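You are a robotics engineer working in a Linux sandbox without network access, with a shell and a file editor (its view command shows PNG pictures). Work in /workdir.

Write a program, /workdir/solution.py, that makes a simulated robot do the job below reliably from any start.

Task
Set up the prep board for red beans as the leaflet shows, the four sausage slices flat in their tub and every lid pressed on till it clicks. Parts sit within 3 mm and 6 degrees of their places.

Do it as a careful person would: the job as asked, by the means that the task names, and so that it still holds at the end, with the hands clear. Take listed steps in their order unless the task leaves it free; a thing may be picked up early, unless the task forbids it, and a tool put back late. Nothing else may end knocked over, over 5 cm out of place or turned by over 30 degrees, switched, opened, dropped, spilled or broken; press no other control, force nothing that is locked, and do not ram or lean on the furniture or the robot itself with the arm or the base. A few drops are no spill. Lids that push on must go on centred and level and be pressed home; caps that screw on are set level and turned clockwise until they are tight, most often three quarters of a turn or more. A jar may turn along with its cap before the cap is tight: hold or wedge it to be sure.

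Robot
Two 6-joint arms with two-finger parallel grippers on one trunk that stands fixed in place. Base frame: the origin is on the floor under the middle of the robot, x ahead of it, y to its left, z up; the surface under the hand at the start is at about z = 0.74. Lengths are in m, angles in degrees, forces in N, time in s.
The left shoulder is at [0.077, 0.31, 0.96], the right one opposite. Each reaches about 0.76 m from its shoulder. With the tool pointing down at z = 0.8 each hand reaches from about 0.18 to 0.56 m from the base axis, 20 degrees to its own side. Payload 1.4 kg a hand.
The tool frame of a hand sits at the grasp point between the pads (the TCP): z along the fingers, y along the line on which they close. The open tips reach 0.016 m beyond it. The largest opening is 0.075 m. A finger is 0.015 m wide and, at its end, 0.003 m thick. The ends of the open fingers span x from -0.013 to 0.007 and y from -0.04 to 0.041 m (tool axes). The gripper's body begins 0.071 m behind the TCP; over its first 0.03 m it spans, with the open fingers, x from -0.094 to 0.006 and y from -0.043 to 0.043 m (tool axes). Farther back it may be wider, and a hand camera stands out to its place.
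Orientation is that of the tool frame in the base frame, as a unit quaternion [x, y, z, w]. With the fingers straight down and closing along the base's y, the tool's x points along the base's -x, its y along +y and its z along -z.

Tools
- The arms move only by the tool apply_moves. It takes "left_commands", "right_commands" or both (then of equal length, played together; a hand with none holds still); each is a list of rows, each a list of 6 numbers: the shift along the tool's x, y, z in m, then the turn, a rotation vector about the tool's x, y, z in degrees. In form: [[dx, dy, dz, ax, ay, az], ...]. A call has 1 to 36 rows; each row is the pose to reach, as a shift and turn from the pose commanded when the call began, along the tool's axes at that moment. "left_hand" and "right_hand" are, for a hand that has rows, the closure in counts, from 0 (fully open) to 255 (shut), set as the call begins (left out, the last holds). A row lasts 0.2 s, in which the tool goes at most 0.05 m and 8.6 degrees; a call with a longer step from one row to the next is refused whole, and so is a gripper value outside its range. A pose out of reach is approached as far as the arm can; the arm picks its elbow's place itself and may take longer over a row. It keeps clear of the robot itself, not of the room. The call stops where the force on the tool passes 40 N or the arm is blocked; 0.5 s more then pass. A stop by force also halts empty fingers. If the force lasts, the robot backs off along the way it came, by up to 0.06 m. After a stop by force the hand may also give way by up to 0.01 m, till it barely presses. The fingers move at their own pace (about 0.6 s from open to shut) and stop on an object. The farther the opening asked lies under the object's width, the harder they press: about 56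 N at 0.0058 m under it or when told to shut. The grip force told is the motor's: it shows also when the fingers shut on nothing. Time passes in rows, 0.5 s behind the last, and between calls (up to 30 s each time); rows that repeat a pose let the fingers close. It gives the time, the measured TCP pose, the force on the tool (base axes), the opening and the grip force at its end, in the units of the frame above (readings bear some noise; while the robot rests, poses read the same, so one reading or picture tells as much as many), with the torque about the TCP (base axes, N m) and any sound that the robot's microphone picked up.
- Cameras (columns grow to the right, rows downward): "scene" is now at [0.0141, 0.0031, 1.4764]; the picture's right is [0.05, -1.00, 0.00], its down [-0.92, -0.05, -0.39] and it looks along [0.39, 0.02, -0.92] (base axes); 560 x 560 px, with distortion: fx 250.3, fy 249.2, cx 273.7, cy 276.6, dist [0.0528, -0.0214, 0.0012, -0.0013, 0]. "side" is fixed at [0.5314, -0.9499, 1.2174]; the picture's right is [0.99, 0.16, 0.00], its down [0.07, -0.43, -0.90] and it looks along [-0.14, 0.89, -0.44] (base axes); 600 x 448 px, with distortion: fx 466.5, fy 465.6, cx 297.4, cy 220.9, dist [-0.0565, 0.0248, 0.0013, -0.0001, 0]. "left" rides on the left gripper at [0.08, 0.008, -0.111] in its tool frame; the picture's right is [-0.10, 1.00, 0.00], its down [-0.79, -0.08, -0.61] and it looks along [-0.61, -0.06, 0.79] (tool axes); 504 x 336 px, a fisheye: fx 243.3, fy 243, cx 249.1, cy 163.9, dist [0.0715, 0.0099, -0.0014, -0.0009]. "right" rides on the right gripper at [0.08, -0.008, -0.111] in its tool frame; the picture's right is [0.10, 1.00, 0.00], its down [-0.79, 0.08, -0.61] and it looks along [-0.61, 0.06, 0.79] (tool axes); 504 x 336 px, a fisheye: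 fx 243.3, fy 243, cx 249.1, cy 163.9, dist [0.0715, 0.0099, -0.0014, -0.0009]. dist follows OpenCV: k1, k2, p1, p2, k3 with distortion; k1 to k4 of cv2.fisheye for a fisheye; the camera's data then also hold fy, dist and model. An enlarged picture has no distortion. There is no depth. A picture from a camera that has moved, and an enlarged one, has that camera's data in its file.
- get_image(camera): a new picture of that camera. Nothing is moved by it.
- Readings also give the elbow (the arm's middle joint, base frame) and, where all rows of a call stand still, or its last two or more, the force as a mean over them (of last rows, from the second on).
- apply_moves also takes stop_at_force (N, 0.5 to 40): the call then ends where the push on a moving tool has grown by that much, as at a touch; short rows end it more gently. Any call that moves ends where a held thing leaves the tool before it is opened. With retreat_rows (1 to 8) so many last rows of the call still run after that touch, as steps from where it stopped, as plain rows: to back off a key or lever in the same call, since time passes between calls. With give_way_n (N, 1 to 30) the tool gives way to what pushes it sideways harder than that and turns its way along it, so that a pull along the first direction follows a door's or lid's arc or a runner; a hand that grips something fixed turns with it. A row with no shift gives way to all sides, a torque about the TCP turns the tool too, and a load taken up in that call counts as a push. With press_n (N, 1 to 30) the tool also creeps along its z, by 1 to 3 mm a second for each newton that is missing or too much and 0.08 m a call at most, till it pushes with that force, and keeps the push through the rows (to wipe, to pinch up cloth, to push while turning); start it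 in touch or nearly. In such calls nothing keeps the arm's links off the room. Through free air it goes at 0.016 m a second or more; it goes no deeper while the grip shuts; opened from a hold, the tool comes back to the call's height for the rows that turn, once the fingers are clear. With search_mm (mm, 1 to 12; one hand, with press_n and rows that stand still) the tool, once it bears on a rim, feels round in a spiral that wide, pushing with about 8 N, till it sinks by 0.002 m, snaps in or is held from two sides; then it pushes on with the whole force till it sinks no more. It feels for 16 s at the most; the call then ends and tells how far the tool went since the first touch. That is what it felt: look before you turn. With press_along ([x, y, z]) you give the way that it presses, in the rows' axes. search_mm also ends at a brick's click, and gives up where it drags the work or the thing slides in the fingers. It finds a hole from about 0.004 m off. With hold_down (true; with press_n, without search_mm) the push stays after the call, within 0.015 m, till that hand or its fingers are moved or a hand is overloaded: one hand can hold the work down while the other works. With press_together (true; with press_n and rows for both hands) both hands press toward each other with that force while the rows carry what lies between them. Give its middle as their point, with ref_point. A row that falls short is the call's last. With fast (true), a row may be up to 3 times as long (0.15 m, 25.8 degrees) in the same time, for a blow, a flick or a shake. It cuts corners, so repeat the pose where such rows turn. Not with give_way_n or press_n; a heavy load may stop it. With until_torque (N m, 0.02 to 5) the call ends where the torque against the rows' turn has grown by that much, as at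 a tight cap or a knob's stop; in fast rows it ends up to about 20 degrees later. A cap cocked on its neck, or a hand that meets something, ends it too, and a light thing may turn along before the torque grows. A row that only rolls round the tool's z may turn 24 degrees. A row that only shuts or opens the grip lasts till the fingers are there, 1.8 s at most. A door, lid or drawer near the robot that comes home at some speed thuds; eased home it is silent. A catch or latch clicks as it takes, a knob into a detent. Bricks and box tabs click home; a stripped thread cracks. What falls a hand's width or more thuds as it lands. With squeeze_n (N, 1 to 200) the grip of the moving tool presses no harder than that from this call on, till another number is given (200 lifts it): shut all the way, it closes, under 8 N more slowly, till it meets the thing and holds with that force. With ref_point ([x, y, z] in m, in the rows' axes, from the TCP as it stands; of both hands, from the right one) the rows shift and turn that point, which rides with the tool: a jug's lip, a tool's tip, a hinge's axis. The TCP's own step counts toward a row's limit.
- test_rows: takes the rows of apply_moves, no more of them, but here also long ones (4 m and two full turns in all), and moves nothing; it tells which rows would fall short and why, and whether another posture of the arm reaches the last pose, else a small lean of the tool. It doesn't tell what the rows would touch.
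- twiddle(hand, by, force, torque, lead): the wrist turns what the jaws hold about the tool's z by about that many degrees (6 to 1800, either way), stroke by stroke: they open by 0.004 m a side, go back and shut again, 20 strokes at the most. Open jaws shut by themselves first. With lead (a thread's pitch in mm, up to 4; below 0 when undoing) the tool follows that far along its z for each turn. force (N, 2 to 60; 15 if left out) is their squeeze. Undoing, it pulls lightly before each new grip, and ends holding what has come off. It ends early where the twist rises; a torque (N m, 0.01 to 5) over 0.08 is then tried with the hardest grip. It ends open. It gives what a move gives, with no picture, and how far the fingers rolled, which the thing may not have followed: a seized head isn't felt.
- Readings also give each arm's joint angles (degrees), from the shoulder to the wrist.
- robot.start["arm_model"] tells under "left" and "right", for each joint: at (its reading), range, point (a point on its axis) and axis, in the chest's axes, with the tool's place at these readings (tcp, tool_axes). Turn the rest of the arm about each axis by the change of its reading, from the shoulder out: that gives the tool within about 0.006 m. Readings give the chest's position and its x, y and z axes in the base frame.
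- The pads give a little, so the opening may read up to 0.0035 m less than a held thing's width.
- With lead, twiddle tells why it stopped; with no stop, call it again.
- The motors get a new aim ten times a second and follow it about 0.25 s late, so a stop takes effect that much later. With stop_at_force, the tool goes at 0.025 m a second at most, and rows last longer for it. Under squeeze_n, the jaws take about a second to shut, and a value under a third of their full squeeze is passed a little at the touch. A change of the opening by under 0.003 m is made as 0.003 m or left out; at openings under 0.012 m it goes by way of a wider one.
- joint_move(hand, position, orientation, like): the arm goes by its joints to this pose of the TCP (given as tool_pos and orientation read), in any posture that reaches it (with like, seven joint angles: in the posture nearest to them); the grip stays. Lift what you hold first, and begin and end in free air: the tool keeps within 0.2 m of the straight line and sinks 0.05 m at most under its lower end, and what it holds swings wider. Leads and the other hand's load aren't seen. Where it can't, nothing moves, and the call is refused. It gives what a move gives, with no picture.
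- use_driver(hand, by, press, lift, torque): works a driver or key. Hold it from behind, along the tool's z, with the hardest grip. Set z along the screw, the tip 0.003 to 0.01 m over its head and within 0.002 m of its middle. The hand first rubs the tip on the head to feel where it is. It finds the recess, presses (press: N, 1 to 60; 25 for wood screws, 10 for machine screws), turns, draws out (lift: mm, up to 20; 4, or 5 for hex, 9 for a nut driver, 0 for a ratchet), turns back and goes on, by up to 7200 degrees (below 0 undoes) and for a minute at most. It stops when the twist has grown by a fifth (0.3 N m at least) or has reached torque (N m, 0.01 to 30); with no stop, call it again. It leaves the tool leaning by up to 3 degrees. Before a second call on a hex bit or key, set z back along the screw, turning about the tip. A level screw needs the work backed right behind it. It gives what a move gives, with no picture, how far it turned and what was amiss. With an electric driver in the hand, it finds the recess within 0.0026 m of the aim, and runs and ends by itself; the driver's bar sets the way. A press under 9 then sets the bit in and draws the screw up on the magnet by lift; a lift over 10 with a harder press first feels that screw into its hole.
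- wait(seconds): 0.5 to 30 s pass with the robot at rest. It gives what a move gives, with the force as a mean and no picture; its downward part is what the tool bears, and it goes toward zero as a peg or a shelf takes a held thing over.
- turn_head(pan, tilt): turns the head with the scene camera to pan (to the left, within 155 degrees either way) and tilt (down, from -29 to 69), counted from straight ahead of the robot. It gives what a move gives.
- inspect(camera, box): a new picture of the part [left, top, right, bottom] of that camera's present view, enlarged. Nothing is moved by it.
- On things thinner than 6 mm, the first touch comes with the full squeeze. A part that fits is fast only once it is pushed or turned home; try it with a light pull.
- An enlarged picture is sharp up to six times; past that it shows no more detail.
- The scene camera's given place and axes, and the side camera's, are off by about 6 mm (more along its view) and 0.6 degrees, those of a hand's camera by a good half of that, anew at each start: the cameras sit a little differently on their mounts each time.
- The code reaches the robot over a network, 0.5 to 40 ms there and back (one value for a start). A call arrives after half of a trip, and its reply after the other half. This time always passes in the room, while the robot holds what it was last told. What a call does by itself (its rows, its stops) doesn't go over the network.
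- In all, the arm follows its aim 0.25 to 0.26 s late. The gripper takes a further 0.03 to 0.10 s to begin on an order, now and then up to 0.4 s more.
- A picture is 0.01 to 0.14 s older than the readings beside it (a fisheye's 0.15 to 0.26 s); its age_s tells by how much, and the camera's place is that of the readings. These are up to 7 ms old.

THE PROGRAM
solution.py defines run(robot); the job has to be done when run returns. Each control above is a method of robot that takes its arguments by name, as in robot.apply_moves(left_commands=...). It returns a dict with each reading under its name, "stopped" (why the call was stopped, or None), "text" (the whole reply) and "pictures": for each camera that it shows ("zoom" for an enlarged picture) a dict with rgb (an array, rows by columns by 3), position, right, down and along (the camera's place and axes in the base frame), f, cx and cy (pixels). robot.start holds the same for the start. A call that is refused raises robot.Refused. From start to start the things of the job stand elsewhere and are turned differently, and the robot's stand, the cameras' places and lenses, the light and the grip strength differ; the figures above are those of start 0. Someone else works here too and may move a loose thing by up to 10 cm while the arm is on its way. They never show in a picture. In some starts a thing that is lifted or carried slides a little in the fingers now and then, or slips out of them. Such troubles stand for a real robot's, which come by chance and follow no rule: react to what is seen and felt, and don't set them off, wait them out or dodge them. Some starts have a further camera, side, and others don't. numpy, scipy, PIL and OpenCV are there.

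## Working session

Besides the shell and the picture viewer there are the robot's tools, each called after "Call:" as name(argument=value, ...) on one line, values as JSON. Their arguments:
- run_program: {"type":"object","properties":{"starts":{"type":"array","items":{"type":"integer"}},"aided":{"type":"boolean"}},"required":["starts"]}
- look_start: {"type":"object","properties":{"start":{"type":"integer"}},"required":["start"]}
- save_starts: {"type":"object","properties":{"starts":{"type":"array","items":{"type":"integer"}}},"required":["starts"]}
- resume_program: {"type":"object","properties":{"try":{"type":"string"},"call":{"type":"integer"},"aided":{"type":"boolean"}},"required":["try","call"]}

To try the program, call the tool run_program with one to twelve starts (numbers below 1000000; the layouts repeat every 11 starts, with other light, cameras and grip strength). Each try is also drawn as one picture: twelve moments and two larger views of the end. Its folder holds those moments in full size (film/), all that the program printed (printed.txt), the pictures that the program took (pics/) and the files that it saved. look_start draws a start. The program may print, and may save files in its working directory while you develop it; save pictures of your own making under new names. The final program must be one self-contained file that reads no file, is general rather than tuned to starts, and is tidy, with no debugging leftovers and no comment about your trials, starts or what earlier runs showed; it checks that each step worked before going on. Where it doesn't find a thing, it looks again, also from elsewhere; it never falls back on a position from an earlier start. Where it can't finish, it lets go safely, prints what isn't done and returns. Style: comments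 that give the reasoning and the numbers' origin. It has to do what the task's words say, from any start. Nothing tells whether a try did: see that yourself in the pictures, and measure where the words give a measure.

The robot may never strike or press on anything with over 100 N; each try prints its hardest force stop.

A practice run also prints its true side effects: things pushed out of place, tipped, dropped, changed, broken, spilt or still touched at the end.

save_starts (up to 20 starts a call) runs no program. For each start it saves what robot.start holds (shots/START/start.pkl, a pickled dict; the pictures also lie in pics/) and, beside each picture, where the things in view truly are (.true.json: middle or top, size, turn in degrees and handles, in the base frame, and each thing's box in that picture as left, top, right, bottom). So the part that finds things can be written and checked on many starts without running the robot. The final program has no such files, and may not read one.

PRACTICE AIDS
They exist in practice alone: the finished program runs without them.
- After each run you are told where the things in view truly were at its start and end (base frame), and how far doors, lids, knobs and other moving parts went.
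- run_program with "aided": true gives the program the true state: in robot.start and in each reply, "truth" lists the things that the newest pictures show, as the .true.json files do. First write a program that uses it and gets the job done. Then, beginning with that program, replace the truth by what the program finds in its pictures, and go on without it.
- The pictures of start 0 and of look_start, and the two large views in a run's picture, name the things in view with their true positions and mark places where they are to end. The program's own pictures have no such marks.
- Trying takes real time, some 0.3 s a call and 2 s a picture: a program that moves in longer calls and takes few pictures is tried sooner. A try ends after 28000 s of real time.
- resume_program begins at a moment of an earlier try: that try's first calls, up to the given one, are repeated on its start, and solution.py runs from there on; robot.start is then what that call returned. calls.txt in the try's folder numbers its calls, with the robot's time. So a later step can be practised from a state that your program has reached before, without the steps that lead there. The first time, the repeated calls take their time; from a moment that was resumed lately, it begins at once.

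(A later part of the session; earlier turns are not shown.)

```bash
cd /workdir; cat src/s1_geom.py src/s2_vision.py
```

```text
import copy
import itertools
import math

import cv2
import numpy as np
from scipy.spatial.transform import Rotation

# ---------------------------------------------------------------------------
# Geometry
# ---------------------------------------------------------------------------

DEG = math.pi / 180
UP = np.array([0.0, 0.0, 1.0])
TABLE_Z = 0.74


def rot_x(a):
    c, s = math.cos(a), math.sin(a)
    return np.array([[1, 0, 0], [0, c, -s], [0, s, c]])


def rot_y(a):
    c, s = math.cos(a), math.sin(a)
    return np.array([[c, 0, s], [0, 1, 0], [-s, 0, c]])


def rot_z(a):
    c, s = math.cos(a), math.sin(a)
    return np.array([[c, -s, 0], [s, c, 0], [0, 0, 1]])


def rot(vector):
    return cv2.Rodrigues(np.asarray(vector, float))[0]


def rotvec(matrix):
    return Rotation.from_matrix(matrix).as_rotvec()


def norm(v):
    return np.linalg.norm(v, axis=-1)


def unit(v):
    return v / (norm(v)[..., None] + 1e-12)


def wrap(angle):
    return (angle + math.pi) % (2 * math.pi) - math.pi


def swing(a, b):
    """The shortest rotation that turns the unit vector a into b."""
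    axis = np.cross(a, b)
    return rot(unit(axis) * math.atan2(norm(axis), a @ b))


class Pose:
    """A frame: its origin p and its axes, the columns of R."""

    def __init__(self, p=(0, 0, 0), R=None):
        self.p = np.array(p, float)
        self.R = np.eye(3) if R is None else np.array(R, float)

    def __matmul__(self, other):
        return Pose(self.p + self.R @ other.p, self.R @ other.R)

    def inverse(self):
        return Pose(-self.R.T @ self.p, self.R.T)

    def world(self, points):
        return np.asarray(points) @ self.R.T + self.p

    def local(self, points):
        return (np.asarray(points) - self.p) @ self.R

    def shifted(self, shift):
        return Pose(self.p + shift, self.R)

    def nudged(self, step):
        """Shifted by step[:3] and turned about its origin by step[3:], in the outer axes."""
        return Pose(self.p + step[:3], rot(step[3:]) @ self.R)

    def step_to(self, other):
        return np.r_[other.p - self.p, rotvec(other.R @ self.R.T)]

    def toward(self, other, share):
        return self.nudged(self.step_to(other) * share)

    @property
    def lean(self):
        """The angle between its z axis and the vertical."""
        return math.acos(min(1.0, max(-1.0, self.R[2, 2])))


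# ---------------------------------------------------------------------------
# Pictures
# ---------------------------------------------------------------------------

# A tone is a log colour on three axes: brightness, red against green, yellow
# against blue. Exposure and colour cast cancel in the difference of two tones.
TONE_AXES = np.array([[0.3, 0.3, 0.3], [0.71, -0.71, 0], [0.41, 0.41, -0.82]], np.float32)
# Each surface's tone less the table's, on top and on an upright side, as measured in pictures.
TONES = {name: np.array(pair) for name, pair in {
    'table': ((0, 0, 0), (0, 0, 0)),
    'wood': ((0.13, 0.16, 0.44), (-0.6, 0.17, 0.45)),
    'recess': ((-0.1, 0.2, 0.49), (-0.55, 0.25, 0.6)),
    'red': ((-0.5, 0.95, 0.65), (-0.9, 0.9, 0.6)),
    'green': ((-0.55, -0.55, 0.33), (-1.0, -0.47, 0.25)),
    'yellow': ((-0.07, 0.12, 1.2), (-0.48, 0.17, 1.0)),
    'white': ((0.42, 0.04, 0.07), (0.05, 0.03, 0.07)),
    'orange': ((-0.36, 0.55, 1.12), (-0.66, 0.5, 0.85)),
    'black': ((-0.93, 0.02, 0.01), (-1.0, 0.07, 0.13)),
    'brown': ((-0.43, 0.28, 0.57), (-0.75, 0.18, 0.45)),
    'meat': ((0.17, 0.21, 0.19), (-0.85, 0.45, 0.4)),
}.items()}
DARKER = np.array([-0.6, 0, 0])


def tone(rgb):
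    return np.log(rgb + 12) @ TONE_AXES.T


class View:
    """One picture with its lens and the pose of its camera."""

    def __init__(self, picture, pose=None):
        self.rgb = np.ascontiguousarray(picture['rgb'])
        self.size = np.array(self.rgb.shape[1::-1])
        self.focal = np.array([picture['f'], picture.get('fy', picture['f'])])
        self.centre = np.array([picture['cx'], picture['cy']])
        self.model = picture.get('model')
        self.dist = picture.get('dist')
        axes = np.array([picture['right'], picture['down'], picture['along']]).T
        self.stated = Pose(picture['position'], Rotation.from_matrix(axes).as_matrix())
        self.pose = pose or self.stated
        self.smooth = cv2.GaussianBlur(self.rgb.astype(np.float32), (0, 0), 0.7)
        self.tones = tone(self.smooth)
        self.usable = np.ones(self.rgb.shape[:2], np.float32)

    def project(self, points):
        c = self.pose.local(points)
        if self.model == 'fisheye':
            r = norm(c[..., :2]) + 1e-12
            t = np.arctan2(r, c[..., 2])
            bent = t * (1 + sum(k * t ** (2 * i + 2) for i, k in enumerate(self.dist)))
            xy = c[..., :2] * (np.where(t < 1.5, bent, 3.0) / r)[..., None]
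        else:
            xy = c[..., :2] / np.maximum(c[..., 2:], 1e-3)
            if self.model == 'radial':
                k1, k2, p1, p2, k3 = self.dist
                x, y = xy[..., 0], xy[..., 1]
                r2 = np.minimum(x * x + y * y, 2.5)
                gain = 1 + k1 * r2 + k2 * r2 ** 2 + k3 * r2 ** 3
                xy = np.stack([x * gain + 2 * p1 * x * y + p2 * (r2 + 2 * x * x),
                               y * gain + p1 * (r2 + 2 * y * y) + 2 * p2 * x * y], -1)
        return xy * self.focal + self.centre

    def on_plane(self, pixels, z):
        """Where the rays through pixels of an undistorted picture meet the height z."""
        xy = (np.asarray(pixels, float) - self.centre) / self.focal
        rays = np.concatenate([xy, np.ones_like(xy[..., :1])], -1) @ self.pose.R.T
        return self.pose.p + rays * ((z - self.pose.p[2]) / np.minimum(rays[..., 2:], -1e-3))

    def sample(self, image, pixels):
        """Values of an image of this picture's size at pixels; zero outside of it."""
        flat = np.clip(pixels, -1e4, 1e4).reshape(-1, 2).astype(np.float32)
        count = len(flat)
        # cv2.remap takes its points as rows of limited length.
        grid = np.zeros((count // 1024 + 1, 1024, 2), np.float32)
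        grid.reshape(-1, 2)[:count] = flat
        values = cv2.remap(image, grid, None, cv2.INTER_LINEAR, borderValue=0)
        return values.reshape(-1, *image.shape[2:])[:count].reshape(
            *pixels.shape[:-1], *image.shape[2:])

    def hide(self, points, margin):
        """Leaves the convex hull of these points, and margin pixels round it, unused."""
        pixels = np.clip(self.project(points), -3000, 3000).astype(np.int32)
        hull = cv2.convexHull(pixels)
        cv2.fillConvexPoly(self.usable, hull, 0)
        cv2.polylines(self.usable, [hull], True, 0, max(1, int(2 * margin)))


# ---------------------------------------------------------------------------
# The things and their outlines
# ---------------------------------------------------------------------------

class Edges:
    """Points on outlines, each with its tangent, its outward normal and the
    tones on its inner and outer side (NaN: whatever lies behind)."""

    def __init__(self, points, tangents, normals, inner, outer=None):
        shape = np.shape(points)
        self.points = np.array(points, float)
        self.tangents = np.broadcast_to(tangents, shape).astype(float)
        self.normals = np.broadcast_to(normals, shape).astype(float)
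        self.inner = np.broadcast_to(inner, shape).astype(float)
        self.outer = np.broadcast_to(np.nan if outer is None else outer, shape).astype(float)

    def fields(self):
        return self.points, self.tangents, self.normals, self.inner, self.outer

    def __getitem__(self, keep):
        return Edges(*(f[keep] for f in self.fields()))

    def placed(self, pose):
        return Edges(pose.world(self.points), self.tangents @ pose.R.T,
                     self.normals @ pose.R.T, self.inner, self.outer)

    @staticmethod
    def join(parts):
        return Edges(*(np.concatenate(f) for f in zip(*(p.fields() for p in parts))))


def ring(count):
    """Unit radials and tangents round the z axis."""
    a = (np.arange(count) + 0.5) * 2 * math.pi / count
    radial = np.c_[np.cos(a), np.sin(a), np.zeros(count)]
    return radial, np.cross(UP, radial)


def line(a, b, count, trim=0.06):
    share = np.linspace(trim, 1 - trim, count)[:, None]
    return np.asarray(a) * (1 - share) + np.asarray(b) * share


def slab(origin, direction, low, high):
    """The stretch of origin + t * direction that lies between low and high."""
    direction = np.where(np.abs(direction) < 1e-12, 1e-12, direction)
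    a, b = (low - origin) / direction, (high - origin) / direction
    return np.minimum(a, b), np.maximum(a, b)


# Radius, height and the radius of the rounded edges, measured in enlarged pictures.
SHAPES = {
    'tub': (0.027, 0.060, 0.001), 'jar': (0.018, 0.056, 0.001),
    'lid': (0.030, 0.014, 0.0018), 'slice': (0.019, 0.012, 0.0012),
    'plate': (0.0775, 0.012, 0.005),
}
TUB_BORE = 0.0243


class Part:
    """A round thing. Its pose is that of the middle of its underside."""

    def __init__(self, kind, colour, pose):
        self.kind, self.colour, self.pose = kind, colour, pose
        self.radius, self.height, self.rounding = SHAPES[kind]
        self.top_tone, self.side_tone = TONES[colour]

    def __str__(self):
        return 'sausage slice' if self.kind == 'slice' else f'{self.colour} {self.kind}'

    @property
    def top(self):
        return self.pose.world([0, 0, self.height])

    @property
    def middle(self):
        return self.pose.world([0, 0, self.height / 2])

    def crossing(self, starts, directions, grow=0.0):
        """Where the lines starts + t * directions enter and leave it."""
        o, d = self.pose.local(starts), directions @ self.pose.R
        a = (d[:, :2] ** 2).sum(1) + 1e-12
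        b = (o[:, :2] * d[:, :2]).sum(1)
        disc = b * b - a * ((o[:, :2] ** 2).sum(1) - (self.radius + grow) ** 2)
        root = np.sqrt(np.maximum(disc, 0))
        low, high = slab(o[:, 2], d[:, 2], -grow, self.height + grow)
        enter, leave = np.maximum((-b - root) / a, low), np.minimum((-b + root) / a, high)
        return enter, np.where(disc > 0, leave, enter - 1)

    def edges(self, eye):
        e = self.pose.local(eye)
        radial, tangent = ring(48)
        facing = radial @ e > self.radius
        parts = []
        for z, outward in ((self.height, 1), (0.0, -1)):
            # A rounded edge is a torus: its outline lies beside its core,
            # square to the line of sight.
            core = radial * (self.radius - self.rounding) + UP * (z - outward * self.rounding)
            normal = unit(np.cross(tangent, e - core))
            normal *= np.sign(((radial + outward * UP) * normal).sum(1))[:, None]
            end_seen = outward * (e[2] - z) > 0
            top_seen = end_seen and outward > 0
            parts.append(Edges(core + normal * self.rounding, tangent, normal,
                               self.top_tone if top_seen else self.side_tone)[facing != end_seen])
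        reach = norm(e[:2])
        if reach > self.radius * 1.05:
            for sign in (1, -1):
                side = rot_z(math.atan2(e[1], e[0]) + sign * math.acos(self.radius / reach))[:, 0]
                foot = side * self.radius
                parts.append(Edges(line(foot, foot + UP * self.height, int(self.height / 0.004), 0.15),
                                   UP, side, self.side_tone))
        if e[2] > self.height + 0.01:
            if self.kind == 'tub':
                parts.append(Edges(radial * TUB_BORE + UP * self.height, tangent, radial,
                                   self.top_tone + DARKER, self.top_tone)[radial @ unit(e * (1, 1, 0)) > -0.5])
            if self.kind in ('slice', 'lid'):
                parts.append(Edges(radial * (self.radius - self.rounding) + UP * self.height,
                                   tangent, radial, self.top_tone, self.side_tone)[facing])
        return Edges.join(parts).placed(self.pose)


class Board:
    """The prep board. Its pose is that of the middle of its top face; x runs
    along its rows as the leaflet reads, y from the jars' row to the tubs'.
    The measures come from a rectified picture of it."""

    kind = 'board'
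    HALF = np.array([0.165, 0.082])
    THICKNESS = 0.022
    DEPTH = 0.014
    CHAMFER = 0.0015
    COLUMNS = (-0.12, -0.04, 0.04, 0.12)
    # Each row: its y, its recesses' radius, the y of its colour dots, the leaflet's colours.
    ROWS = {'tub': (0.042, 0.0278, -0.002, ('yellow', 'green', 'white', 'red')),
            'jar': (-0.036, 0.0188, -0.069, ('orange', 'black', 'yellow', 'brown'))}
    DOT_OFFSET, DOT_RADIUS = -0.0295, 0.006

    def __init__(self, pose):
        self.pose = pose
        self.top_tone, self.side_tone = TONES['wood']

    def __str__(self):
        return 'prep board'

    def seat(self, part):
        """The middle of the floor of the part's recess."""
        y, _, _, colours = self.ROWS[part.kind]
        return self.pose.world([self.COLUMNS[colours.index(part.colour)], y, -self.DEPTH])

    def crossing(self, starts, directions, grow=0.0):
        low, high = slab(self.pose.local(starts), directions @ self.pose.R,
                         np.r_[-self.HALF, -self.THICKNESS] - grow, np.r_[self.HALF, 0] + grow)
        return low.max(1), high.min(1)

    def edges(self, eye):
        e = self.pose.local(eye)
        parts = []
        corners = [np.r_[self.HALF * s, 0] for s in ((1, 1), (-1, 1), (-1, -1), (1, -1))]
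        for a, b in zip(corners, corners[1:] + corners[:1]):
            along = unit(b - a)
            out = np.cross(along, UP)
            points = line(a, b, int(norm(b - a) / 0.006), 0.02)
            side_shown = (e - a) @ out / e[2]
            if side_shown < -0.03:
                parts.append(Edges(points, along, out, self.top_tone))
            elif side_shown > 0.15:
                parts.append(Edges(points, along, out, self.top_tone, self.side_tone))
                parts.append(Edges(points[::2] - UP * self.THICKNESS, along, out, self.side_tone))
        radial, tangent = ring(32)
        dot_radial, dot_tangent = ring(10)
        for y, radius, dot_y, colours in self.ROWS.values():
            for x, colour in zip(self.COLUMNS, colours):
                centre = np.array([x, y, 0])
                bore = centre + radial * radius - UP * self.CHAMFER
                slope = ((e - bore) * radial).sum(1) / e[2]
                parts.append(Edges(bore, tangent, radial, TONES['recess'][1],
                                   self.top_tone)[slope < -0.15])
                # On the near side the chamfer's lower edge is the outline up to
                # a view of 45 degrees, then its upper edge.
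                near = np.where(slope[:, None] > 1, bore + (radial + UP) * self.CHAMFER, bore)
                parts.append(Edges(near, tangent, radial, TONES['recess'][0],
                                   self.top_tone)[slope > 0.15])
                dot = np.array([x + self.DOT_OFFSET, dot_y, 0]) + dot_radial * self.DOT_RADIUS
                parts.append(Edges(dot, dot_tangent, dot_radial, TONES[colour][0], self.top_tone))
        return Edges.join(parts).placed(self.pose)


def visible_edges(thing, others, eye):
    """The thing's outline without what the others hide, and with what lies behind it."""
    edges = thing.edges(eye)
    to_eye = unit(eye - edges.points)
    keep = np.ones(len(to_eye), bool)
    behind = np.zeros((len(keep), 3))
    nearest = np.full(len(keep), -np.inf)
    for other in others:
        if other is thing:
            continue
        # A thing that stands on another is not hidden by it, hence the shrunk board.
        enter, leave = other.crossing(edges.points, to_eye, -0.001 if other.kind == 'board' else 0.001)
        hit = leave > enter
        keep &= ~(hit & (leave > 0.003))
        backdrop = hit & (leave > nearest)
        behind[backdrop] = other.top_tone
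        nearest[backdrop] = leave[backdrop]
    edges.outer = np.where(np.isnan(edges.outer), behind, edges.outer)
    return edges[keep]


# ---------------------------------------------------------------------------
# Fitting outlines to a picture
# ---------------------------------------------------------------------------

class Trace:
    """The outlines of some things as a view should show them."""

    def __init__(self, view, things, others):
        self.view = view
        parts = [visible_edges(t, others, view.pose.p) for t in things]
        edges = Edges.join(parts)
        owner = np.concatenate([np.full(len(p.points), i) for i, p in enumerate(parts)])
        self.expected = np.bincount(owner, minlength=len(things))
        pixels = view.project(edges.points)
        shown = ((pixels > -15) & (pixels < view.size + 15)).all(1)
        edges, self.owner, self.pixels = edges[shown], owner[shown], pixels[shown]
        self.points = edges.points
        moved = np.stack([view.project(self.points + 1e-4 * axis) for axis in np.eye(3)], -1)
        jacobian = (moved - self.pixels[..., None]) / 1e-4
        along = unit(np.einsum('nij,nj->ni', jacobian, edges.tangents))
        across = along[:, ::-1] * [1, -1]
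        outward = np.einsum('ni,nij,nj->n', across, jacobian, edges.normals)
        self.across = across * np.where(outward < 0, -1, 1)[:, None]
        # How far an edge moves across itself in the picture as its point moves in space.
        self.gain = np.einsum('ni,nij->nj', self.across, jacobian)
        contrast = edges.inner - edges.outer
        # Where both sides are much alike, shading decides which is the brighter.
        self.either_way = norm(contrast) < 0.2
        self.direction = np.where(self.either_way[:, None], (1.0, 0, 0), unit(contrast))
        self.contrast = np.clip(norm(contrast), 0.25, 0.6)

    def best_shift(self, reach):
        """The shift of all outlines, within reach pixels, that lays them best on the picture."""
        view = self.view
        step = max(1.0, reach / 12)
        tones = cv2.GaussianBlur(view.tones, (0, 0), 0.7 * step)
        grid = np.arange(-12, 13) * reach / 12
        shifts = np.stack(np.meshgrid(grid, grid), -1).reshape(-1, 2)
        pick = slice(None, None, len(self.pixels) // 400 + 1)
        at = self.pixels[pick] + shifts[:, None]
        gap = self.across[pick] * (1.2 * step + 1)
        change = view.sample(tones, at - gap) - view.sample(tones, at + gap)
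        usable = view.sample(view.usable, at - gap) * view.sample(view.usable, at + gap) > 0.99
        response = (change * self.direction[pick]).sum(-1)
        stray = norm(change - response[..., None] * self.direction[pick])
        response = np.where(self.either_way[pick], 0.7 * np.abs(response), response)
        score = np.clip((response - 0.5 * stray) / self.contrast[pick], 0, 1)
        total = np.where(usable, score, 0.15).sum(1) * (1 - 0.1 * (norm(shifts) / reach) ** 2)
        return shifts[np.argmax(total)]

    def measure(self, reach):
        """For each point: how far out the picture's edge lies (pixels), how
        clear that edge is (0 to 1), and whether the point is in view at all."""
        view = self.view
        pitch, half = 0.5, 3
        count = int(reach / pitch) + 2 * half
        offsets = np.arange(-count, count + 1) * pitch
        at = self.pixels[:, None] + offsets[:, None] * self.across[:, None]
        usable = view.sample(view.usable, at) > 0.99
        usable = usable[:, :-2 * half] & usable[:, 2 * half:]
        tones, colours = view.sample(view.tones, at), view.sample(view.smooth, at)
        change = tones[:, :-2 * half] - tones[:, 2 * half:]
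        offsets = offsets[half:-half]
        response = np.einsum('nkc,nc->nk', change, self.direction)
        stray = norm(change - response[..., None] * self.direction[:, None])
        response = np.where(self.either_way[:, None], np.abs(response), response)
        response = np.maximum(response - 0.3 * stray, 0) * usable / self.contrast[:, None]
        liking = np.sqrt(response) * np.exp(-0.5 * (offsets / (1.2 * reach)) ** 2)
        peak = (response[:, 1:-1] >= response[:, :-2]) & (response[:, 1:-1] >= response[:, 2:])
        liking[:, 1:-1] *= peak
        best = np.argmax(liking[:, half:-half], 1) + half
        rows = np.arange(len(best))
        # The edge is found in log colour, but placed in plain colour, where blur doesn't shift it.
        window = best[:, None] + np.arange(-half, half + 1)
        slope = (colours[:, :-2 * half] - colours[:, 2 * half:])[rows[:, None], window]
        strength = np.einsum('nkc,nc->nk', slope, unit(slope[:, half]))
        strength = np.maximum(strength - 0.65 * strength.max(1, keepdims=True), 0) + 1e-9
        found = (strength * offsets[window]).sum(1) / strength.sum(1)
        clear = np.clip((response[rows, best] - 0.1) / 0.35, 0, 1) * (liking[rows, best] > 0)
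        clear *= usable[rows[:, None], window].all(1)
        return found, clear, usable[:, len(offsets) // 2]


def spread(shift, turn):
    """A pose's covariance from its standard deviations along and about the base axes."""
    sigmas = np.r_[np.broadcast_to(shift, 3), np.broadcast_to(turn, 3)]
    return np.diag(np.maximum(sigmas, 1e-6) ** 2)


def on_table(shift, yaw=0.0):
    return spread((shift, shift, 0), (0, 0, yaw))


FIXED = spread(0, 0)


class Fit:
    """Moves the view's camera and the things till their outlines lie on the picture.

    doubts gives the covariance of each thing's pose, camera_doubt that of the
    camera's. They start up to reach (an angle) from where they belong. Afterwards
    support tells for each thing the share of its outline in view that lies on an
    edge, and seen the share of it that is in view."""

    def __init__(self, view, doubts, others, camera_doubt=FIXED, reach=1.5 * DEG):
        self.view, self.things, self.others = view, list(doubts), others
        self.movers = [view] + self.things
        self.priors = [m.pose for m in self.movers]
        self.stiffness = [np.linalg.inv(d) for d in [camera_doubt] + list(doubts.values())]
        pixels = reach * view.focal[0]
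        if pixels > 7:
            trace = self.trace()
            if len(trace.pixels):
                found = trace.across @ trace.best_shift(pixels)
                self.solve(trace, found, np.ones(len(found)), 20.0)
        for window in (max(6.0, 0.4 * pixels), max(4.0, 0.2 * pixels), 3.0, 2.0, 2.0):
            trace = self.trace()
            found, clear, in_view = trace.measure(window)
            left = self.solve(trace, found, clear, 0.3 * window)
        count = len(self.things)
        on_edge = np.bincount(trace.owner, (clear > 0.2) & (np.abs(left) < 1.2), count)
        shown = np.bincount(trace.owner, in_view, count)
        self.support = dict(zip(self.things, on_edge / np.maximum(shown, 8)))
        self.seen = dict(zip(self.things, shown / np.maximum(trace.expected, 1)))
        self.points_on_edge = int(on_edge.sum())
        self.overall = on_edge.sum() / max(shown.sum(), 1)

    def trace(self):
        return Trace(self.view, self.things, self.others)

    def solve(self, trace, found, clear, tolerance):
        """One robust Gauss-Newton step; returns what is left of each edge's offset."""
        size = 6 * len(self.movers)
        jacobian = np.zeros((len(found), size))
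        stiffness, pull = np.zeros((size, size)), np.zeros(size)
        for i, mover in enumerate(self.movers):
            rows, sign = (slice(None), -1) if i == 0 else (trace.owner == i - 1, 1)
            block = slice(6 * i, 6 * i + 6)
            gain = sign * trace.gain[rows]
            jacobian[rows, block] = np.c_[gain, np.cross(trace.points[rows] - mover.pose.p, gain)]
            stiffness[block, block] = self.stiffness[i]
            pull[block] = self.stiffness[i] @ mover.pose.step_to(self.priors[i])
        left = found
        for scale in (2.0, 1.4, 1.0, 1.0):
            # Neighbouring points err together, so each counts as if a whole pixel uncertain.
            weighted = jacobian.T * (clear / (1 + (left / (scale * tolerance)) ** 2))
            information = weighted @ jacobian + stiffness
            step = np.linalg.solve(information, weighted @ found + pull)
            left = found - jacobian @ step
        for i, mover in enumerate(self.movers):
            mover.pose = mover.pose.nudged(step[6 * i:6 * i + 6])
        covariance = np.linalg.inv(information)
        self.doubt = {m: covariance[6 * i:6 * i + 6, 6 * i:6 * i + 6]
                      for i, m in enumerate(self.movers)}
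        return left
```

```bash
cd /workdir; cat src/s3_arm.py src/s4_find.py
```

```text
# ---------------------------------------------------------------------------
# The arms' build
# ---------------------------------------------------------------------------

SIDES = {'left': 1, 'right': -1}
# Link lengths from robot.start['arm_model'], turned back to the upright pose.
SHOULDER_OFFSET, UPPER_ARM, FOREARM, WRIST = 0.02, 0.264, np.array([-0.06, 0, 0.245]), 0.074
TOOL = np.array([0.044, 0, 0.1663])
# Joint ranges in the angles used here, in which both arms are alike.
JOINT_LOW = np.array([-148, -88, 2, -88, -88, -118]) * DEG
JOINT_HIGH = np.array([148, 118, 175, 88, 88, 118]) * DEG
FULL_OPENING = 0.075
TIP = 0.016  # the fingertips reach that far beyond the TCP


def arm_base(side):
    return np.array([0.06, 0.3 * SIDES[side], 0.96])


def joint_angles(side, reading):
    q, mirror = np.radians(reading), -SIDES[side]
    return np.array([mirror * q[0], q[1], q[3], q[4], mirror * (q[5] - math.pi / 2), mirror * q[6]])


def arm_frames(side, q):
    """The frames of the six links, each at its joint, and the tool's."""
    steps = (((SHOULDER_OFFSET, 0, 0), rot_y), ((0, 0, UPPER_ARM), rot_y), (FOREARM, rot_y),
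             ((0, 0, WRIST), rot_x), ((0, 0, 0), rot_z))
    frames = [Pose(arm_base(side), rot_z(q[0]))]
    for (offset, turn), angle in zip(steps, q[1:]):
        frames.append(frames[-1] @ Pose(offset, turn(angle)))
    return frames + [frames[-1] @ Pose(TOOL)]


def solve_arm(side, tool):
    """The joint angles (elbow up) that give this tool pose, or None if it is too far."""
    wrist = tool.p - tool.R @ TOOL - arm_base(side)
    heading = math.atan2(wrist[1], wrist[0])
    m = rot_z(-heading) @ tool.R
    pitch = math.atan2(m[0, 2], m[2, 2]) % (2 * math.pi)
    out = math.hypot(wrist[0], wrist[1]) - SHOULDER_OFFSET - WRIST * math.sin(pitch)
    up = wrist[2] - WRIST * math.cos(pitch)
    forearm = math.hypot(FOREARM[0], FOREARM[2])
    cosine = (out * out + up * up - UPPER_ARM ** 2 - forearm ** 2) / (2 * UPPER_ARM * forearm)
    if abs(cosine) > 1:
        return None
    bend = math.acos(cosine)
    shoulder = math.atan2(out, up) - math.atan2(forearm * math.sin(bend), UPPER_ARM + forearm * cosine)
    elbow = bend + math.atan2(-FOREARM[0], FOREARM[2])
    return np.array([heading, shoulder, elbow, pitch - shoulder - elbow,
                     -math.asin(max(-1.0, min(1.0, m[1, 2]))), math.atan2(m[1, 0], m[1, 1])])


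def tool_axes(heading, tilt):
    """Fingers down and closing level, then tipped by tilt toward heading, away from the camera."""
    return rot_z(heading) @ rot_y(math.pi - tilt)


def camera_mount(side):
    """The hand camera's nominal pose in the tool frame."""
    s = SIDES[side]
    axes = np.array([[-0.0974 * s, 0.9952, 0], [-0.7871, -0.077 * s, -0.612],
                     [-0.6091, -0.0596 * s, 0.7908]]).T
    return Pose((0.0803, 0.008 * s, -0.111), Rotation.from_matrix(axes).as_matrix())


# A finger as two convex pieces, by corners (x, thickness, z) in the tool frame.
FINGER_PIECES = (
    ((0.007, 0.003, TIP), (-0.008, 0.003, TIP), (-0.05, 0.012, -0.024),
     (-0.05, 0.021, -0.07), (0.007, 0.021, -0.07), (0.007, 0.021, -0.055)),
    ((-0.05, 0.012, -0.024), (-0.097, 0.021, -0.04), (-0.097, 0.021, -0.056), (-0.05, 0.021, -0.07)),
)


def hide_gripper(view, tool, opening, margin):
    """Masks the hand in its own camera's picture."""
    pieces = [[(x, y, z) for x in (0.009, -0.095) for y in (-0.045, 0.045) for z in (-0.062, -0.09)]]
    for sign in (1, -1):
        for piece in FINGER_PIECES:
            pieces.append([(x, sign * (opening / 2 + dy), z)
                           for x, thickness, z in piece for dy in (0, thickness)])
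    for piece in pieces:
        view.hide(tool.world(piece), margin * view.focal[0])


# ---------------------------------------------------------------------------
# Finding things from the head
# ---------------------------------------------------------------------------

# What is searched: all of the table that the arms could reach.
SEARCH_X, SEARCH_Y = (0.19, 0.88), (-0.80, 0.78)


def stitch(pictures):
    """One view from several enlargements of the same picture, which differ only in scale and shift."""
    focal = max(p['f'] for p in pictures)
    spans = [(np.array([[0, 0], p['rgb'].shape[1::-1]]) - (p['cx'], p['cy'])) * focal / p['f']
             for p in pictures]
    low, high = np.floor(np.min(spans, (0, 1))), np.ceil(np.max(spans, (0, 1)))
    size = tuple((high - low).astype(int))
    rgb, filled = np.zeros((size[1], size[0], 3), np.uint8), np.zeros(size[::-1], np.uint8)
    for p in pictures:
        k = focal / p['f']
        warp = np.array([[k, 0, -low[0] - k * p['cx']], [0, k, -low[1] - k * p['cy']]])
        inside = cv2.warpAffine(np.ones(p['rgb'].shape[:2], np.float32), warp, size) > 0.99
        rgb[inside] = cv2.warpAffine(p['rgb'], warp, size, flags=cv2.INTER_CUBIC,
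                                     borderMode=cv2.BORDER_REPLICATE)[inside]
        filled[inside] = 1
    view = View(dict(pictures[0], rgb=rgb, f=focal, cx=-low[0], cy=-low[1]))
    view.usable = cv2.erode(filled, np.ones((5, 5))).astype(np.float32)
    return view


def table_grid(step, z, xs=SEARCH_X, ys=SEARCH_Y):
    x, y = np.meshgrid(np.arange(*xs, step), np.arange(*ys, step), indexing='ij')
    return np.stack([x, y, np.full_like(x, z)], -1)


def table_tone(view):
    """Most of the space before the robot is bare table."""
    pixels = view.project(table_grid(0.015, TABLE_Z, (0.25, 0.7), (-0.4, 0.4))).reshape(-1, 2)
    return np.median(view.sample(view.tones, pixels), 0)


def likeness(tones, model):
    """How well tones (less the table's) pass for the model's, from 0 to 1."""
    difference = tones - model
    hue_slack = 0.07 + 0.2 * norm(np.asarray(model)[..., 1:])
    return np.exp(-0.5 * ((difference[..., 0] / 0.3) ** 2 + (norm(difference[..., 1:]) / hue_slack) ** 2))


def match_patch(view, z, weight, patch, headings):
    """The pose at the height z where a patch best covers the pixels that weight marks.

    patch(x, y) tells where it wants them (1) and where not (-1)."""
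    step = 0.004
    grid = table_grid(step, z)
    image = view.sample(weight.astype(np.float32), view.project(grid))
    x, y = np.meshgrid(*[np.arange(-62, 63) * step] * 2, indexing='ij')
    best, pose = -np.inf, None
    for heading in headings:
        c, s = math.cos(heading), math.sin(heading)
        wanted = patch(c * x + s * y, c * y - s * x)
        kernel = (wanted > 0) / (wanted > 0).sum() - (wanted < 0) / (wanted < 0).sum()
        score = cv2.filter2D(image, -1, kernel, borderType=cv2.BORDER_CONSTANT)
        if score.max() > best:
            best = score.max()
            pose = Pose(grid[np.unravel_index(score.argmax(), score.shape)], rot_z(heading))
    return pose, best


def find_board(view, table, others=()):
    """The wooden rectangle of the board's size; its recesses tell which way round it lies."""
    def patch(x, y):
        beyond = np.maximum(np.abs(x) - Board.HALF[0], np.abs(y) - Board.HALF[1])
        return np.where(beyond < 0, 1, np.where(beyond < 0.025, -1, 0))

    wood = likeness(view.tones - table, TONES['wood'][0])
    pose, score = match_patch(view, TABLE_Z + Board.THICKNESS, wood, patch, np.arange(0, 180, 2) * DEG)
    found = []
    for turn in (0, math.pi):
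        board = Board(pose @ Pose(R=rot_z(turn)))
        Fit(view, {board: on_table(0.01, 3 * DEG)}, others, reach=1 * DEG)
        found.append((Fit(view, {board: on_table(0.003, DEG)}, others, reach=0).support[board], board))
    support, board = max(found, key=lambda pair: pair[0])
    return board if score > 0.2 and support > 0.45 else None


class Leaflet:
    """The standing leaflet. Its pose is that of the middle of its lower edge, x pointing behind it."""

    kind = 'leaflet'
    HALF_WIDTH, LENGTH, LEAN = 0.213, 0.30, 30 * DEG
    top_tone = TONES['white'][0]

    def __init__(self, pose):
        self.pose = pose
        self.sheet = pose @ Pose(R=rot_y(self.LEAN))

    def crossing(self, starts, directions, grow=0.0):
        low, high = slab(self.sheet.local(starts), directions @ self.sheet.R,
                         np.array([0.01, -self.HALF_WIDTH, 0]), np.array([0.012, self.HALF_WIDTH, self.LENGTH]))
        return low.max(1), high.min(1)

    def hide_in(self, view):
        view.hide(self.sheet.world([(0.003, y, z) for y in (-self.HALF_WIDTH, self.HALF_WIDTH)
                                    for z in (0, self.LENGTH)]), 0)


def find_leaflet(view, table):
    """A white band of the leaflet's width with bare table before and beside it."""
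    def patch(x, y):
        beyond = np.maximum(-x, np.abs(y) - Leaflet.HALF_WIDTH)
        return np.where(x > 0.03, 0, np.where(beyond < 0, 1, np.where(beyond < 0.02, -1, 0)))

    tones = view.tones - table
    white = np.clip(tones[..., 0] / 0.2, 0, 1) * (norm(tones[..., 1:]) < 0.22)
    pose, score = match_patch(view, TABLE_Z, white, patch, np.arange(-16, 17, 1) * DEG)
    return Leaflet(pose) if score > 0.35 else None


def find_wall(view):
    """The y of the wall on the left: the nearest long straight edge on that side of the table."""
    ys = np.arange(0.40, 0.90, 0.003)
    xs = np.linspace(0.25, 0.85, 60)
    strength = np.zeros(len(ys))
    for slope in np.arange(-0.06, 0.061, 0.015):
        y = ys[:, None] + slope * (xs - 0.5)
        points = np.stack([np.broadcast_to(xs, y.shape), y, np.full_like(y, TABLE_Z)], -1)
        inner, outer = (view.sample(view.tones, view.project(points + (0, dy, 0))) for dy in (-0.008, 0.008))
        strength = np.maximum(strength, norm(np.median(outer - inner, 1)))
    strong = strength > max(0.06, 0.6 * strength.max())
    return ys[np.argmax(strong)] if strong.any() else ys[-1]


def colour_match(view, table, part, others):
    """How well the part's faces in the picture have its colours."""
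    edges = visible_edges(part, others, view.pose.p)
    pixels = view.project(edges.points - 0.003 * edges.normals)
    if not len(pixels):
        return 0.0
    tones = view.sample(view.tones, pixels) - table
    models = (part.top_tone, part.side_tone, part.side_tone + DARKER)[:3 if part.kind == 'tub' else 2]
    return np.mean(np.max([likeness(tones, m) for m in models], 0))


def find_parts(view, table, kind, colour, spots, others, count=1):
    """Up to count upright parts of a kind, the clearest first, each with a score from 0 to 1.

    Its outline is tried at all spots (places of its underside) and fitted at the best."""
    model = Part(kind, colour, Pose())
    # Its colour has to show on its top, or on the near side of an open tub.
    toward = unit((view.pose.p - spots) * (1, 1, 0))
    probe = spots + UP * model.height + (toward * model.radius - 0.01 * UP) * (kind == 'tub')
    pixels = view.project(probe)
    tones = view.sample(view.tones, pixels) - table
    keep = np.maximum(likeness(tones, model.top_tone), likeness(tones, model.side_tone)) > 0.2
    keep &= view.sample(view.usable, pixels) > 0.5
    spots, toward = spots[keep], toward[keep]
    if not len(spots):
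        return []
    edges = model.edges(np.array([0.55, 0, 0.7]))[::3]
    sides = []
    for offset in (-0.002, 0.002):
        local = edges.points + offset * edges.normals
        points = (spots[:, None] + toward[:, None] * local[:, :1]
                  + np.cross(UP, toward)[:, None] * local[:, 1:2] + UP * local[:, 2:])
        sides.append(view.sample(view.tones, view.project(points)) - table)
    inner = np.maximum(likeness(sides[0], edges.inner), likeness(sides[0], model.side_tone))
    score = (np.clip(norm(sides[0] - sides[1]) / 0.25, 0, 1) * inner).mean(1)
    found = []
    for _ in range(2 * count + 3):
        best = np.argmax(score)
        if score[best] < 0.15:
            break
        score[norm(spots - spots[best]) < 0.015] = 0
        part = Part(kind, colour, Pose(spots[best]))
        fit = Fit(view, {part: on_table(0.005)}, others, reach=0)
        if fit.seen[part] > 0.35:
            match = min(1.0, colour_match(view, table, part, others) / 0.55)
            found.append((fit.support[part] * match, part))
    chosen = []
    for quality, part in sorted(found, key=lambda pair: -pair[0]):
        if all(norm(part.pose.p - other.pose.p) > 1.7 * part.radius for _, other in chosen):
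            chosen.append((quality, part))
    return chosen[:count]
```

```bash
cd /workdir; cat dev/base0.py dev/lib.py dev/a4.py dev/a8.py dev/e4.py dev/mk.sh dev/mont.py
```

```text
import numpy as np, cv2, pickle, math
from scipy.spatial.transform import Rotation as Ro
np.set_printoptions(precision=4,suppress=True,linewidth=200)
def rx(a): c,s=math.cos(a),math.sin(a); return np.array([[1,0,0],[0,c,-s],[0,s,c]])
def ry(a): c,s=math.cos(a),math.sin(a); return np.array([[c,0,s],[0,1,0],[-s,0,c]])
def rz(a): c,s=math.cos(a),math.sin(a); return np.array([[c,-s,0],[s,c,0],[0,0,1]])
rad=math.radians
def rv(R): return Ro.from_matrix(R).as_rotvec()
def rm(v): return Ro.from_rotvec(v).as_matrix()
BASE={'left':np.array([.06,.3,.96]),'right':np.array([.06,-.3,.96])}
TOOL=np.array([.044,0,.1663])
def canon(h,q):
    q=np.radians(q); s=1 if h=='right' else -1
    return np.array([s*q[0],q[1],q[3],q[4],s*(q[5]-np.pi/2),s*q[6]])
def fk(h,a):
    R=rz(a[0]); p=BASE[h]+R@[.02,0,0]
    R=R@ry(a[1]); p=p+R@[0,0,.264]
    R=R@ry(a[2]); p=p+R@[-.06,0,.245]
    R=R@ry(a[3]); p=p+R@[0,0,.074]
    R=R@rx(a[4])@rz(a[5])
    return p+R@TOOL,R
def ik(h,p,R):
    w=p-R@TOOL-BASE[h]; a1=math.atan2(w[1],w[0]); M=rz(-a1)@R
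    a5=-math.asin(np.clip(M[1,2],-1,1)); phi=math.atan2(M[0,2],M[2,2])%(2*np.pi); a6=math.atan2(M[1,0],M[1,1])
    r=math.hypot(w[0],w[1])-.02-.074*math.sin(phi); z=w[2]-.074*math.cos(phi)
    d=math.hypot(r,z); L1=.264; L2=math.hypot(.06,.245)
    c=(d*d-L1*L1-L2*L2)/(2*L1*L2)
    if abs(c)>1: return None
    e=math.acos(c); a2=math.atan2(r,z)-math.atan2(L2*math.sin(e),L1+L2*c); a3=e+math.atan2(.06,.245)
    return np.array([a1,a2,a3,phi-a2-a3,a5,a6])
def ori(az,tilt=0,roll=0):
    return rz(rad(az))@ry(np.pi-rad(tilt))@rz(rad(roll))
class Dev:
    def __init__(s,robot):
        s.r=robot; s.last=robot.start; s.log=[]
        s.cmd={h:s.pose(h) for h in BASE}
    def pose(s,h):
        return np.array(s.last[h+'_tool_pos']),Ro.from_quat(s.last[h+'_orientation']).as_matrix()
    def q(s,h): return canon(h,s.last[h+'_joint angles'])
    def go(s,h,p,R,step=.035,astep=6.5,hold=0,**kw):
        p0,R0=s.cmd[h]; d=R0.T@(np.array(p)-p0); w=np.degrees(rv(R0.T@R))
        n=int(max(1,np.ceil(np.linalg.norm(d)/step),np.ceil(np.linalg.norm(w)/astep)))
        rows=[list(np.r_[d,w]*(i+1)/n) for i in range(n)]; rows+=[rows[-1]]*hold
        if 'grip' in kw: kw[h+'_hand']=kw.pop('grip')
        s.last=s.r.apply_moves(**{h+'_commands':rows},**kw)
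        s.cmd[h]=(np.array(p,float),R)
        return s.last
    def rep(s,h,tag=''):
        p,R=s.pose(h); pc,Rc=s.cmd[h]; L=s.last
        print(f"{tag} t={L['time']} {h} p={p} err_mm={np.round((p-pc)*1e3,1)} rot={np.round(np.degrees(rv(R@Rc.T)),1)} F={L[h+'_contact_force']} w={L[h+'_width']} g={L[h+'_grip_force']} stop={L['stopped']} pics={list(L.get('pictures',{}))}")
    def zoom(s,cam,box,name=None):
        r=s.r.inspect(camera=cam,box=[int(round(b)) for b in box]); p=r['pictures']['zoom']
        if name: cv2.imwrite(name+'.png',p['rgb'][...,::-1])
        return p
    def img(s,cam,name=None):
        r=s.r.get_image(camera=cam); p=r['pictures'][cam]
        if name: cv2.imwrite(name+'.png',p['rgb'][...,::-1])
        return p
def project(c,P,pos=None,Rc=None):
    P=np.atleast_2d(P); pos=c['position'] if pos is None else pos
    Rc=np.array([c['right'],c['down'],c['along']]).T if Rc is None else Rc
    X=(P-pos)@Rc; x,y=X[:,0]/X[:,2],X[:,1]/X[:,2]
    m=c.get('model')
    if m=='fisheye':
        r=np.hypot(X[:,0],X[:,1])+1e-12; t=np.arctan2(r,X[:,2]); k=c['dist']
        td=t*(1+k[0]*t**2+k[1]*t**4+k[2]*t**6+k[3]*t**8); x,y=X[:,0]/r*td,X[:,1]/r*td
    elif m=='radial':
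        k=c['dist']; r2=x*x+y*y; g=1+k[0]*r2+k[1]*r2**2+k[4]*r2**3
        x,y=x*g+2*k[2]*x*y+k[3]*(r2+2*x*x),y*g+k[2]*(r2+2*y*y)+2*k[3]*x*y
    return np.c_[c['f']*x+c['cx'],c.get('fy',c['f'])*y+c['cy']]
def boxat(c,P,half):
    u=project(c,P)[0]; return [u[0]-half,u[1]-half,u[0]+half,u[1]+half]
import glob,pickle,json,sys,time
for _f in sorted(glob.glob('/workdir/src/s*.py')): exec(compile(open(_f).read(),_f,'exec'))
np.set_printoptions(precision=4,suppress=True,linewidth=200)
NAMES={'celery tub':('tub','yellow'),'pepper tub':('tub','green'),'onion tub':('tub','white'),'sausage tub':('tub','red'),'cajun seasoning jar':('jar','orange'),'black pepper jar':('jar','black'),'bouillon jar':('jar','yellow'),'thyme jar':('jar','brown'),'thick sausage slice':('slice','meat')}
def truth_things(s):
    T={}
    for f in glob.glob(f'/workdir/shots/{s}/pics/*.true.json'):
        for t in json.load(open(f))['things']: T[(t['name'],tuple(t['centre']))]=t
    out=[]
    for t in T.values():
        c=np.array(t['centre'])
        if t['name']=='prep board': out.insert(0,Board(Pose(c+[0,0,.011],rot_z(t['yaw']*DEG))))
        elif t['name'] in NAMES: out.append(Part(*NAMES[t['name']],Pose(c-[0,0,t['size'][2]/2])))
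    return out
def draw(view,things,others=None,scale=2,reach=2.0):
    im=cv2.resize((view.rgb*(0.6+0.4*view.usable[...,None])).astype(np.uint8),None,fx=scale,fy=scale,interpolation=cv2.INTER_CUBIC)[...,::-1].copy()
    tr=Trace(view,things,others or things); f,c,v=tr.measure(reach)
    for u,ff,cc,vv in zip(tr.pixels,f,c,v):
        if vv: cv2.circle(im,tuple((((u+.5)*scale-.5)*8).astype(int)),8,(255,255,0) if cc>.2 and abs(ff)<1.2 else (255,0,255),-1,shift=3)
    return im
def grid(ims,cols,name):
    h=max(i.shape[0] for i in ims); w=max(i.shape[1] for i in ims); o=np.zeros((h*((len(ims)-1)//cols+1),w*cols,3),np.uint8)
    for k,i in enumerate(ims): o[k//cols*h:k//cols*h+i.shape[0],k%cols*w:k%cols*w+i.shape[1]]=i
    cv2.imwrite(f'/workdir/pics/{name}.png',o)
from lib import *
from scipy.optimize import least_squares
data=pickle.load(open('cal3.pkl','rb'))
def design(h,q,cam,qprev,opts):
    fr=arm_frames(h,q); ax=[2,1,1,1,0,2]; cols=[]; names=[]
    J=[np.r_[np.cross(f.R[:,a],cam.p-f.p),f.R[:,a]] for f,a in zip(fr,ax)]
    for i in range(6): cols.append(J[i]); names.append(f'off{i}')
    for i in range(3): cols.append(np.eye(6)[i]); names.append(f'base{i}')
    for i in range(2): cols.append(np.r_[np.cross(np.eye(3)[i],cam.p-fr[0].p),np.eye(3)[i]]); names.append(f'btilt{i}')
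    T=fr[-1]
    for i in range(3): cols.append(np.r_[T.R[:,i],0,0,0]); names.append(f'mount{i}')
    for i in range(2): cols.append(np.r_[0,0,0,T.R[:,i]]); names.append(f'mrot{i}')
    if 'grav' in opts:
        m=[(1.2,(fr[1].p+fr[2].p)/2,1),(1.0,(fr[2].p+fr[3].p)/2,2),(.45,fr[4].p,3),(.4,fr[4].p+fr[4].R[:,2]*.02,4),(.6,fr[5].world([.005,0,.08]),5)]
        for i in range(1,5):
            tq=sum(np.cross(c-fr[i].p,[0,0,-9.81*mm])@fr[i].R[:,ax[i]] for mm,c,k in m if k>=i)
            cols.append(J[i]*tq); names.append(f'grav{i}')
    if 'lash' in opts:
        for i in range(6): cols.append(J[i]*np.sign(q[i]-qprev[i])); names.append(f'lash{i}')
    if 'gain' in opts:
        for i in range(6): cols.append(J[i]*q[i]); names.append(f'gain{i}')
    return np.array(cols).T,names
for h in ('left','right'):
  D=[d for d in data if d[0]==h]
  for opts in ([],['grav'],['grav','lash'],['grav','lash','gain']):
    A=[];b=[];raw=[]
    for k,(h_,q,st,po,cov,ov,n) in enumerate(D):
        if k==0: continue
        M,names=design(h,q,st,D[k-1][1],opts); W=np.linalg.cholesky(np.linalg.inv(cov+spread(.0005,.1*DEG))).T
        A.append(W@M); b.append(W@st.step_to(po)); raw.append((M,st.step_to(po),st))
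    A=np.vstack(A); b=np.concatenate(b)
    sg=np.array([{'off':.05,'bas':.005,'bti':.01,'mou':.004,'mro':.008,'gra':.02,'las':.01,'gai':.02}[n[:3]] for n in names])
    x=np.linalg.solve(A.T@A+np.diag(1/sg**2),A.T@b)
    r=np.array([y-M@x for M,y,st in raw])
    print(h,opts,'rms mm',np.round(r[:,:3].std(0)*1e3,2),'deg',np.round(r[:,3:].std(0)/DEG,2),'chi',round(np.std(b-A@x),2))
    if len(opts)>=2: print('   ',' '.join(f'{n}={v*1e3 if n[:3] in("bas","mou") else v/DEG:.2f}' for n,v in zip(names,x)))
from lib import *
KINDS=[('plate','white',1)]+[('tub',c,1) for c in Board.ROWS['tub'][3]]+[('jar',c,1) for c in Board.ROWS['jar'][3]]+[('lid',c,1) for c in Board.ROWS['tub'][3]]+[('slice','meat',4)]
ims=[]
for s in range(11):
    t0=time.time()
    o=pickle.load(open(f'../runs/006_start{s}/out.pkl','rb')); v=stitch(o['zoom']); T=truth_things(s)
    tab=table_tone(v); b=find_board(v,tab); L=find_leaflet(v,tab)
    st=pickle.load(open(f'../shots/{s}/start.pkl','rb'))['pictures']['scene']
    print(s,'board',np.round(T[0].pose.step_to(b.pose)[[0,1,5]]*[1e3,1e3,57],1),'leaf',np.round(L.pose.p[:2],3),round(rotvec(L.pose.R)[2]/DEG),'wall',round(find_wall(View(o['full'])),3),round(find_wall(View(st)),3),end=' ')
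    spots=table_grid(.003,TABLE_Z).reshape(-1,3); ls=L.pose.local(spots); spots=spots[((ls[:,0]<0)|(abs(ls[:,1])>L.HALF_WIDTH))&(np.abs(b.pose.local(spots)[:,:2])>b.HALF).any(1)]
    found=[]; txt=[]
    for k,c,n in KINDS:
        r=find_parts(v,tab,k,c,spots,[b,L],n+1); found+=[p for q,p in r[:n]]
        txt.append(f'{c[:2]}{k[0]} {r[n-1][0]:.2f}/{r[n][0] if len(r)>n else 0:.2f}' if len(r)>=n else f'{c}{k} MISSING')
    f=Fit(v,{t:on_table(.02,.05) for t in found+[b]},found+[b,L],spread((.003,.003,.008),(.7*DEG,.7*DEG,.3*DEG)),reach=0)
    err=[min(norm(p.pose.p-t.pose.p) for p in found if (p.kind,p.colour)==(t.kind,t.colour)) for t in T[1:]]
    print('maxerr',round(max(err)*1e3,1),'cam',np.round(v.stated.step_to(v.pose)*[1e3,1e3,1e3,57,57,57],2)[2:5],round(f.overall,2),round(time.time()-t0,1)); print('    ',' '.join(txt))
    if s==5: ims.append(draw(v,found+[b],found+[b,L],scale=1.3)[60:-150])
grid(ims,1,'a')
def run(robot):
    D=Dev(robot); out={'truth':robot.start['truth']}
    for h,s in (('left',1),('right',-1)):
        p=D.cmd[h][0]
        D.go(h,[p[0],p[1],1.0],ori(0)); D.go(h,[.28,.36*s,.98],ori(15*s)); robot.wait(seconds=.5)
        out[h]=D.zoom(h,[150,90,350,250])
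        D.go(h,[.12,.47*s,1.02],ori(70*s))
    robot.turn_head(pan=0,tilt=58); robot.wait(seconds=.5)
    sc=out['full']=D.img('scene'); out['zoom']=[]
    for y in (.41,0,-.41):
        u=project(sc,[[x,y+dy,z] for x,z in((.22,.74),(.83,.8)) for dy in(-.27,.27)])
        out['zoom'].append(D.zoom('scene',np.r_[u.min(0),u.max(0)]))
    out['truth']=robot.get_image(camera='scene')['truth']
    pickle.dump(out,open('out.pkl','wb'))
#!/bin/bash
cd /workdir/dev && cat "$@" > ../solution.py
import sys
from PIL import Image
out,cols,w=sys.argv[1],int(sys.argv[2]),int(sys.argv[3]); ims=[Image.open(f).convert('RGB') for f in sys.argv[4:]]
ims=[m.resize((w,round(m.height*w/m.width)),Image.LANCZOS) if m.width!=w else m for m in ims]
rows=[ims[i:i+cols] for i in range(0,len(ims),cols)]; o=Image.new('RGB',(cols*w,sum(max(m.height for m in r) for r in rows))); y=0
for r in rows:
    for i,m in enumerate(r): o.paste(m,(i*w,y))
    y+=max(m.height for m in r)
o.save('/workdir/pics/'+out+'.png')
```

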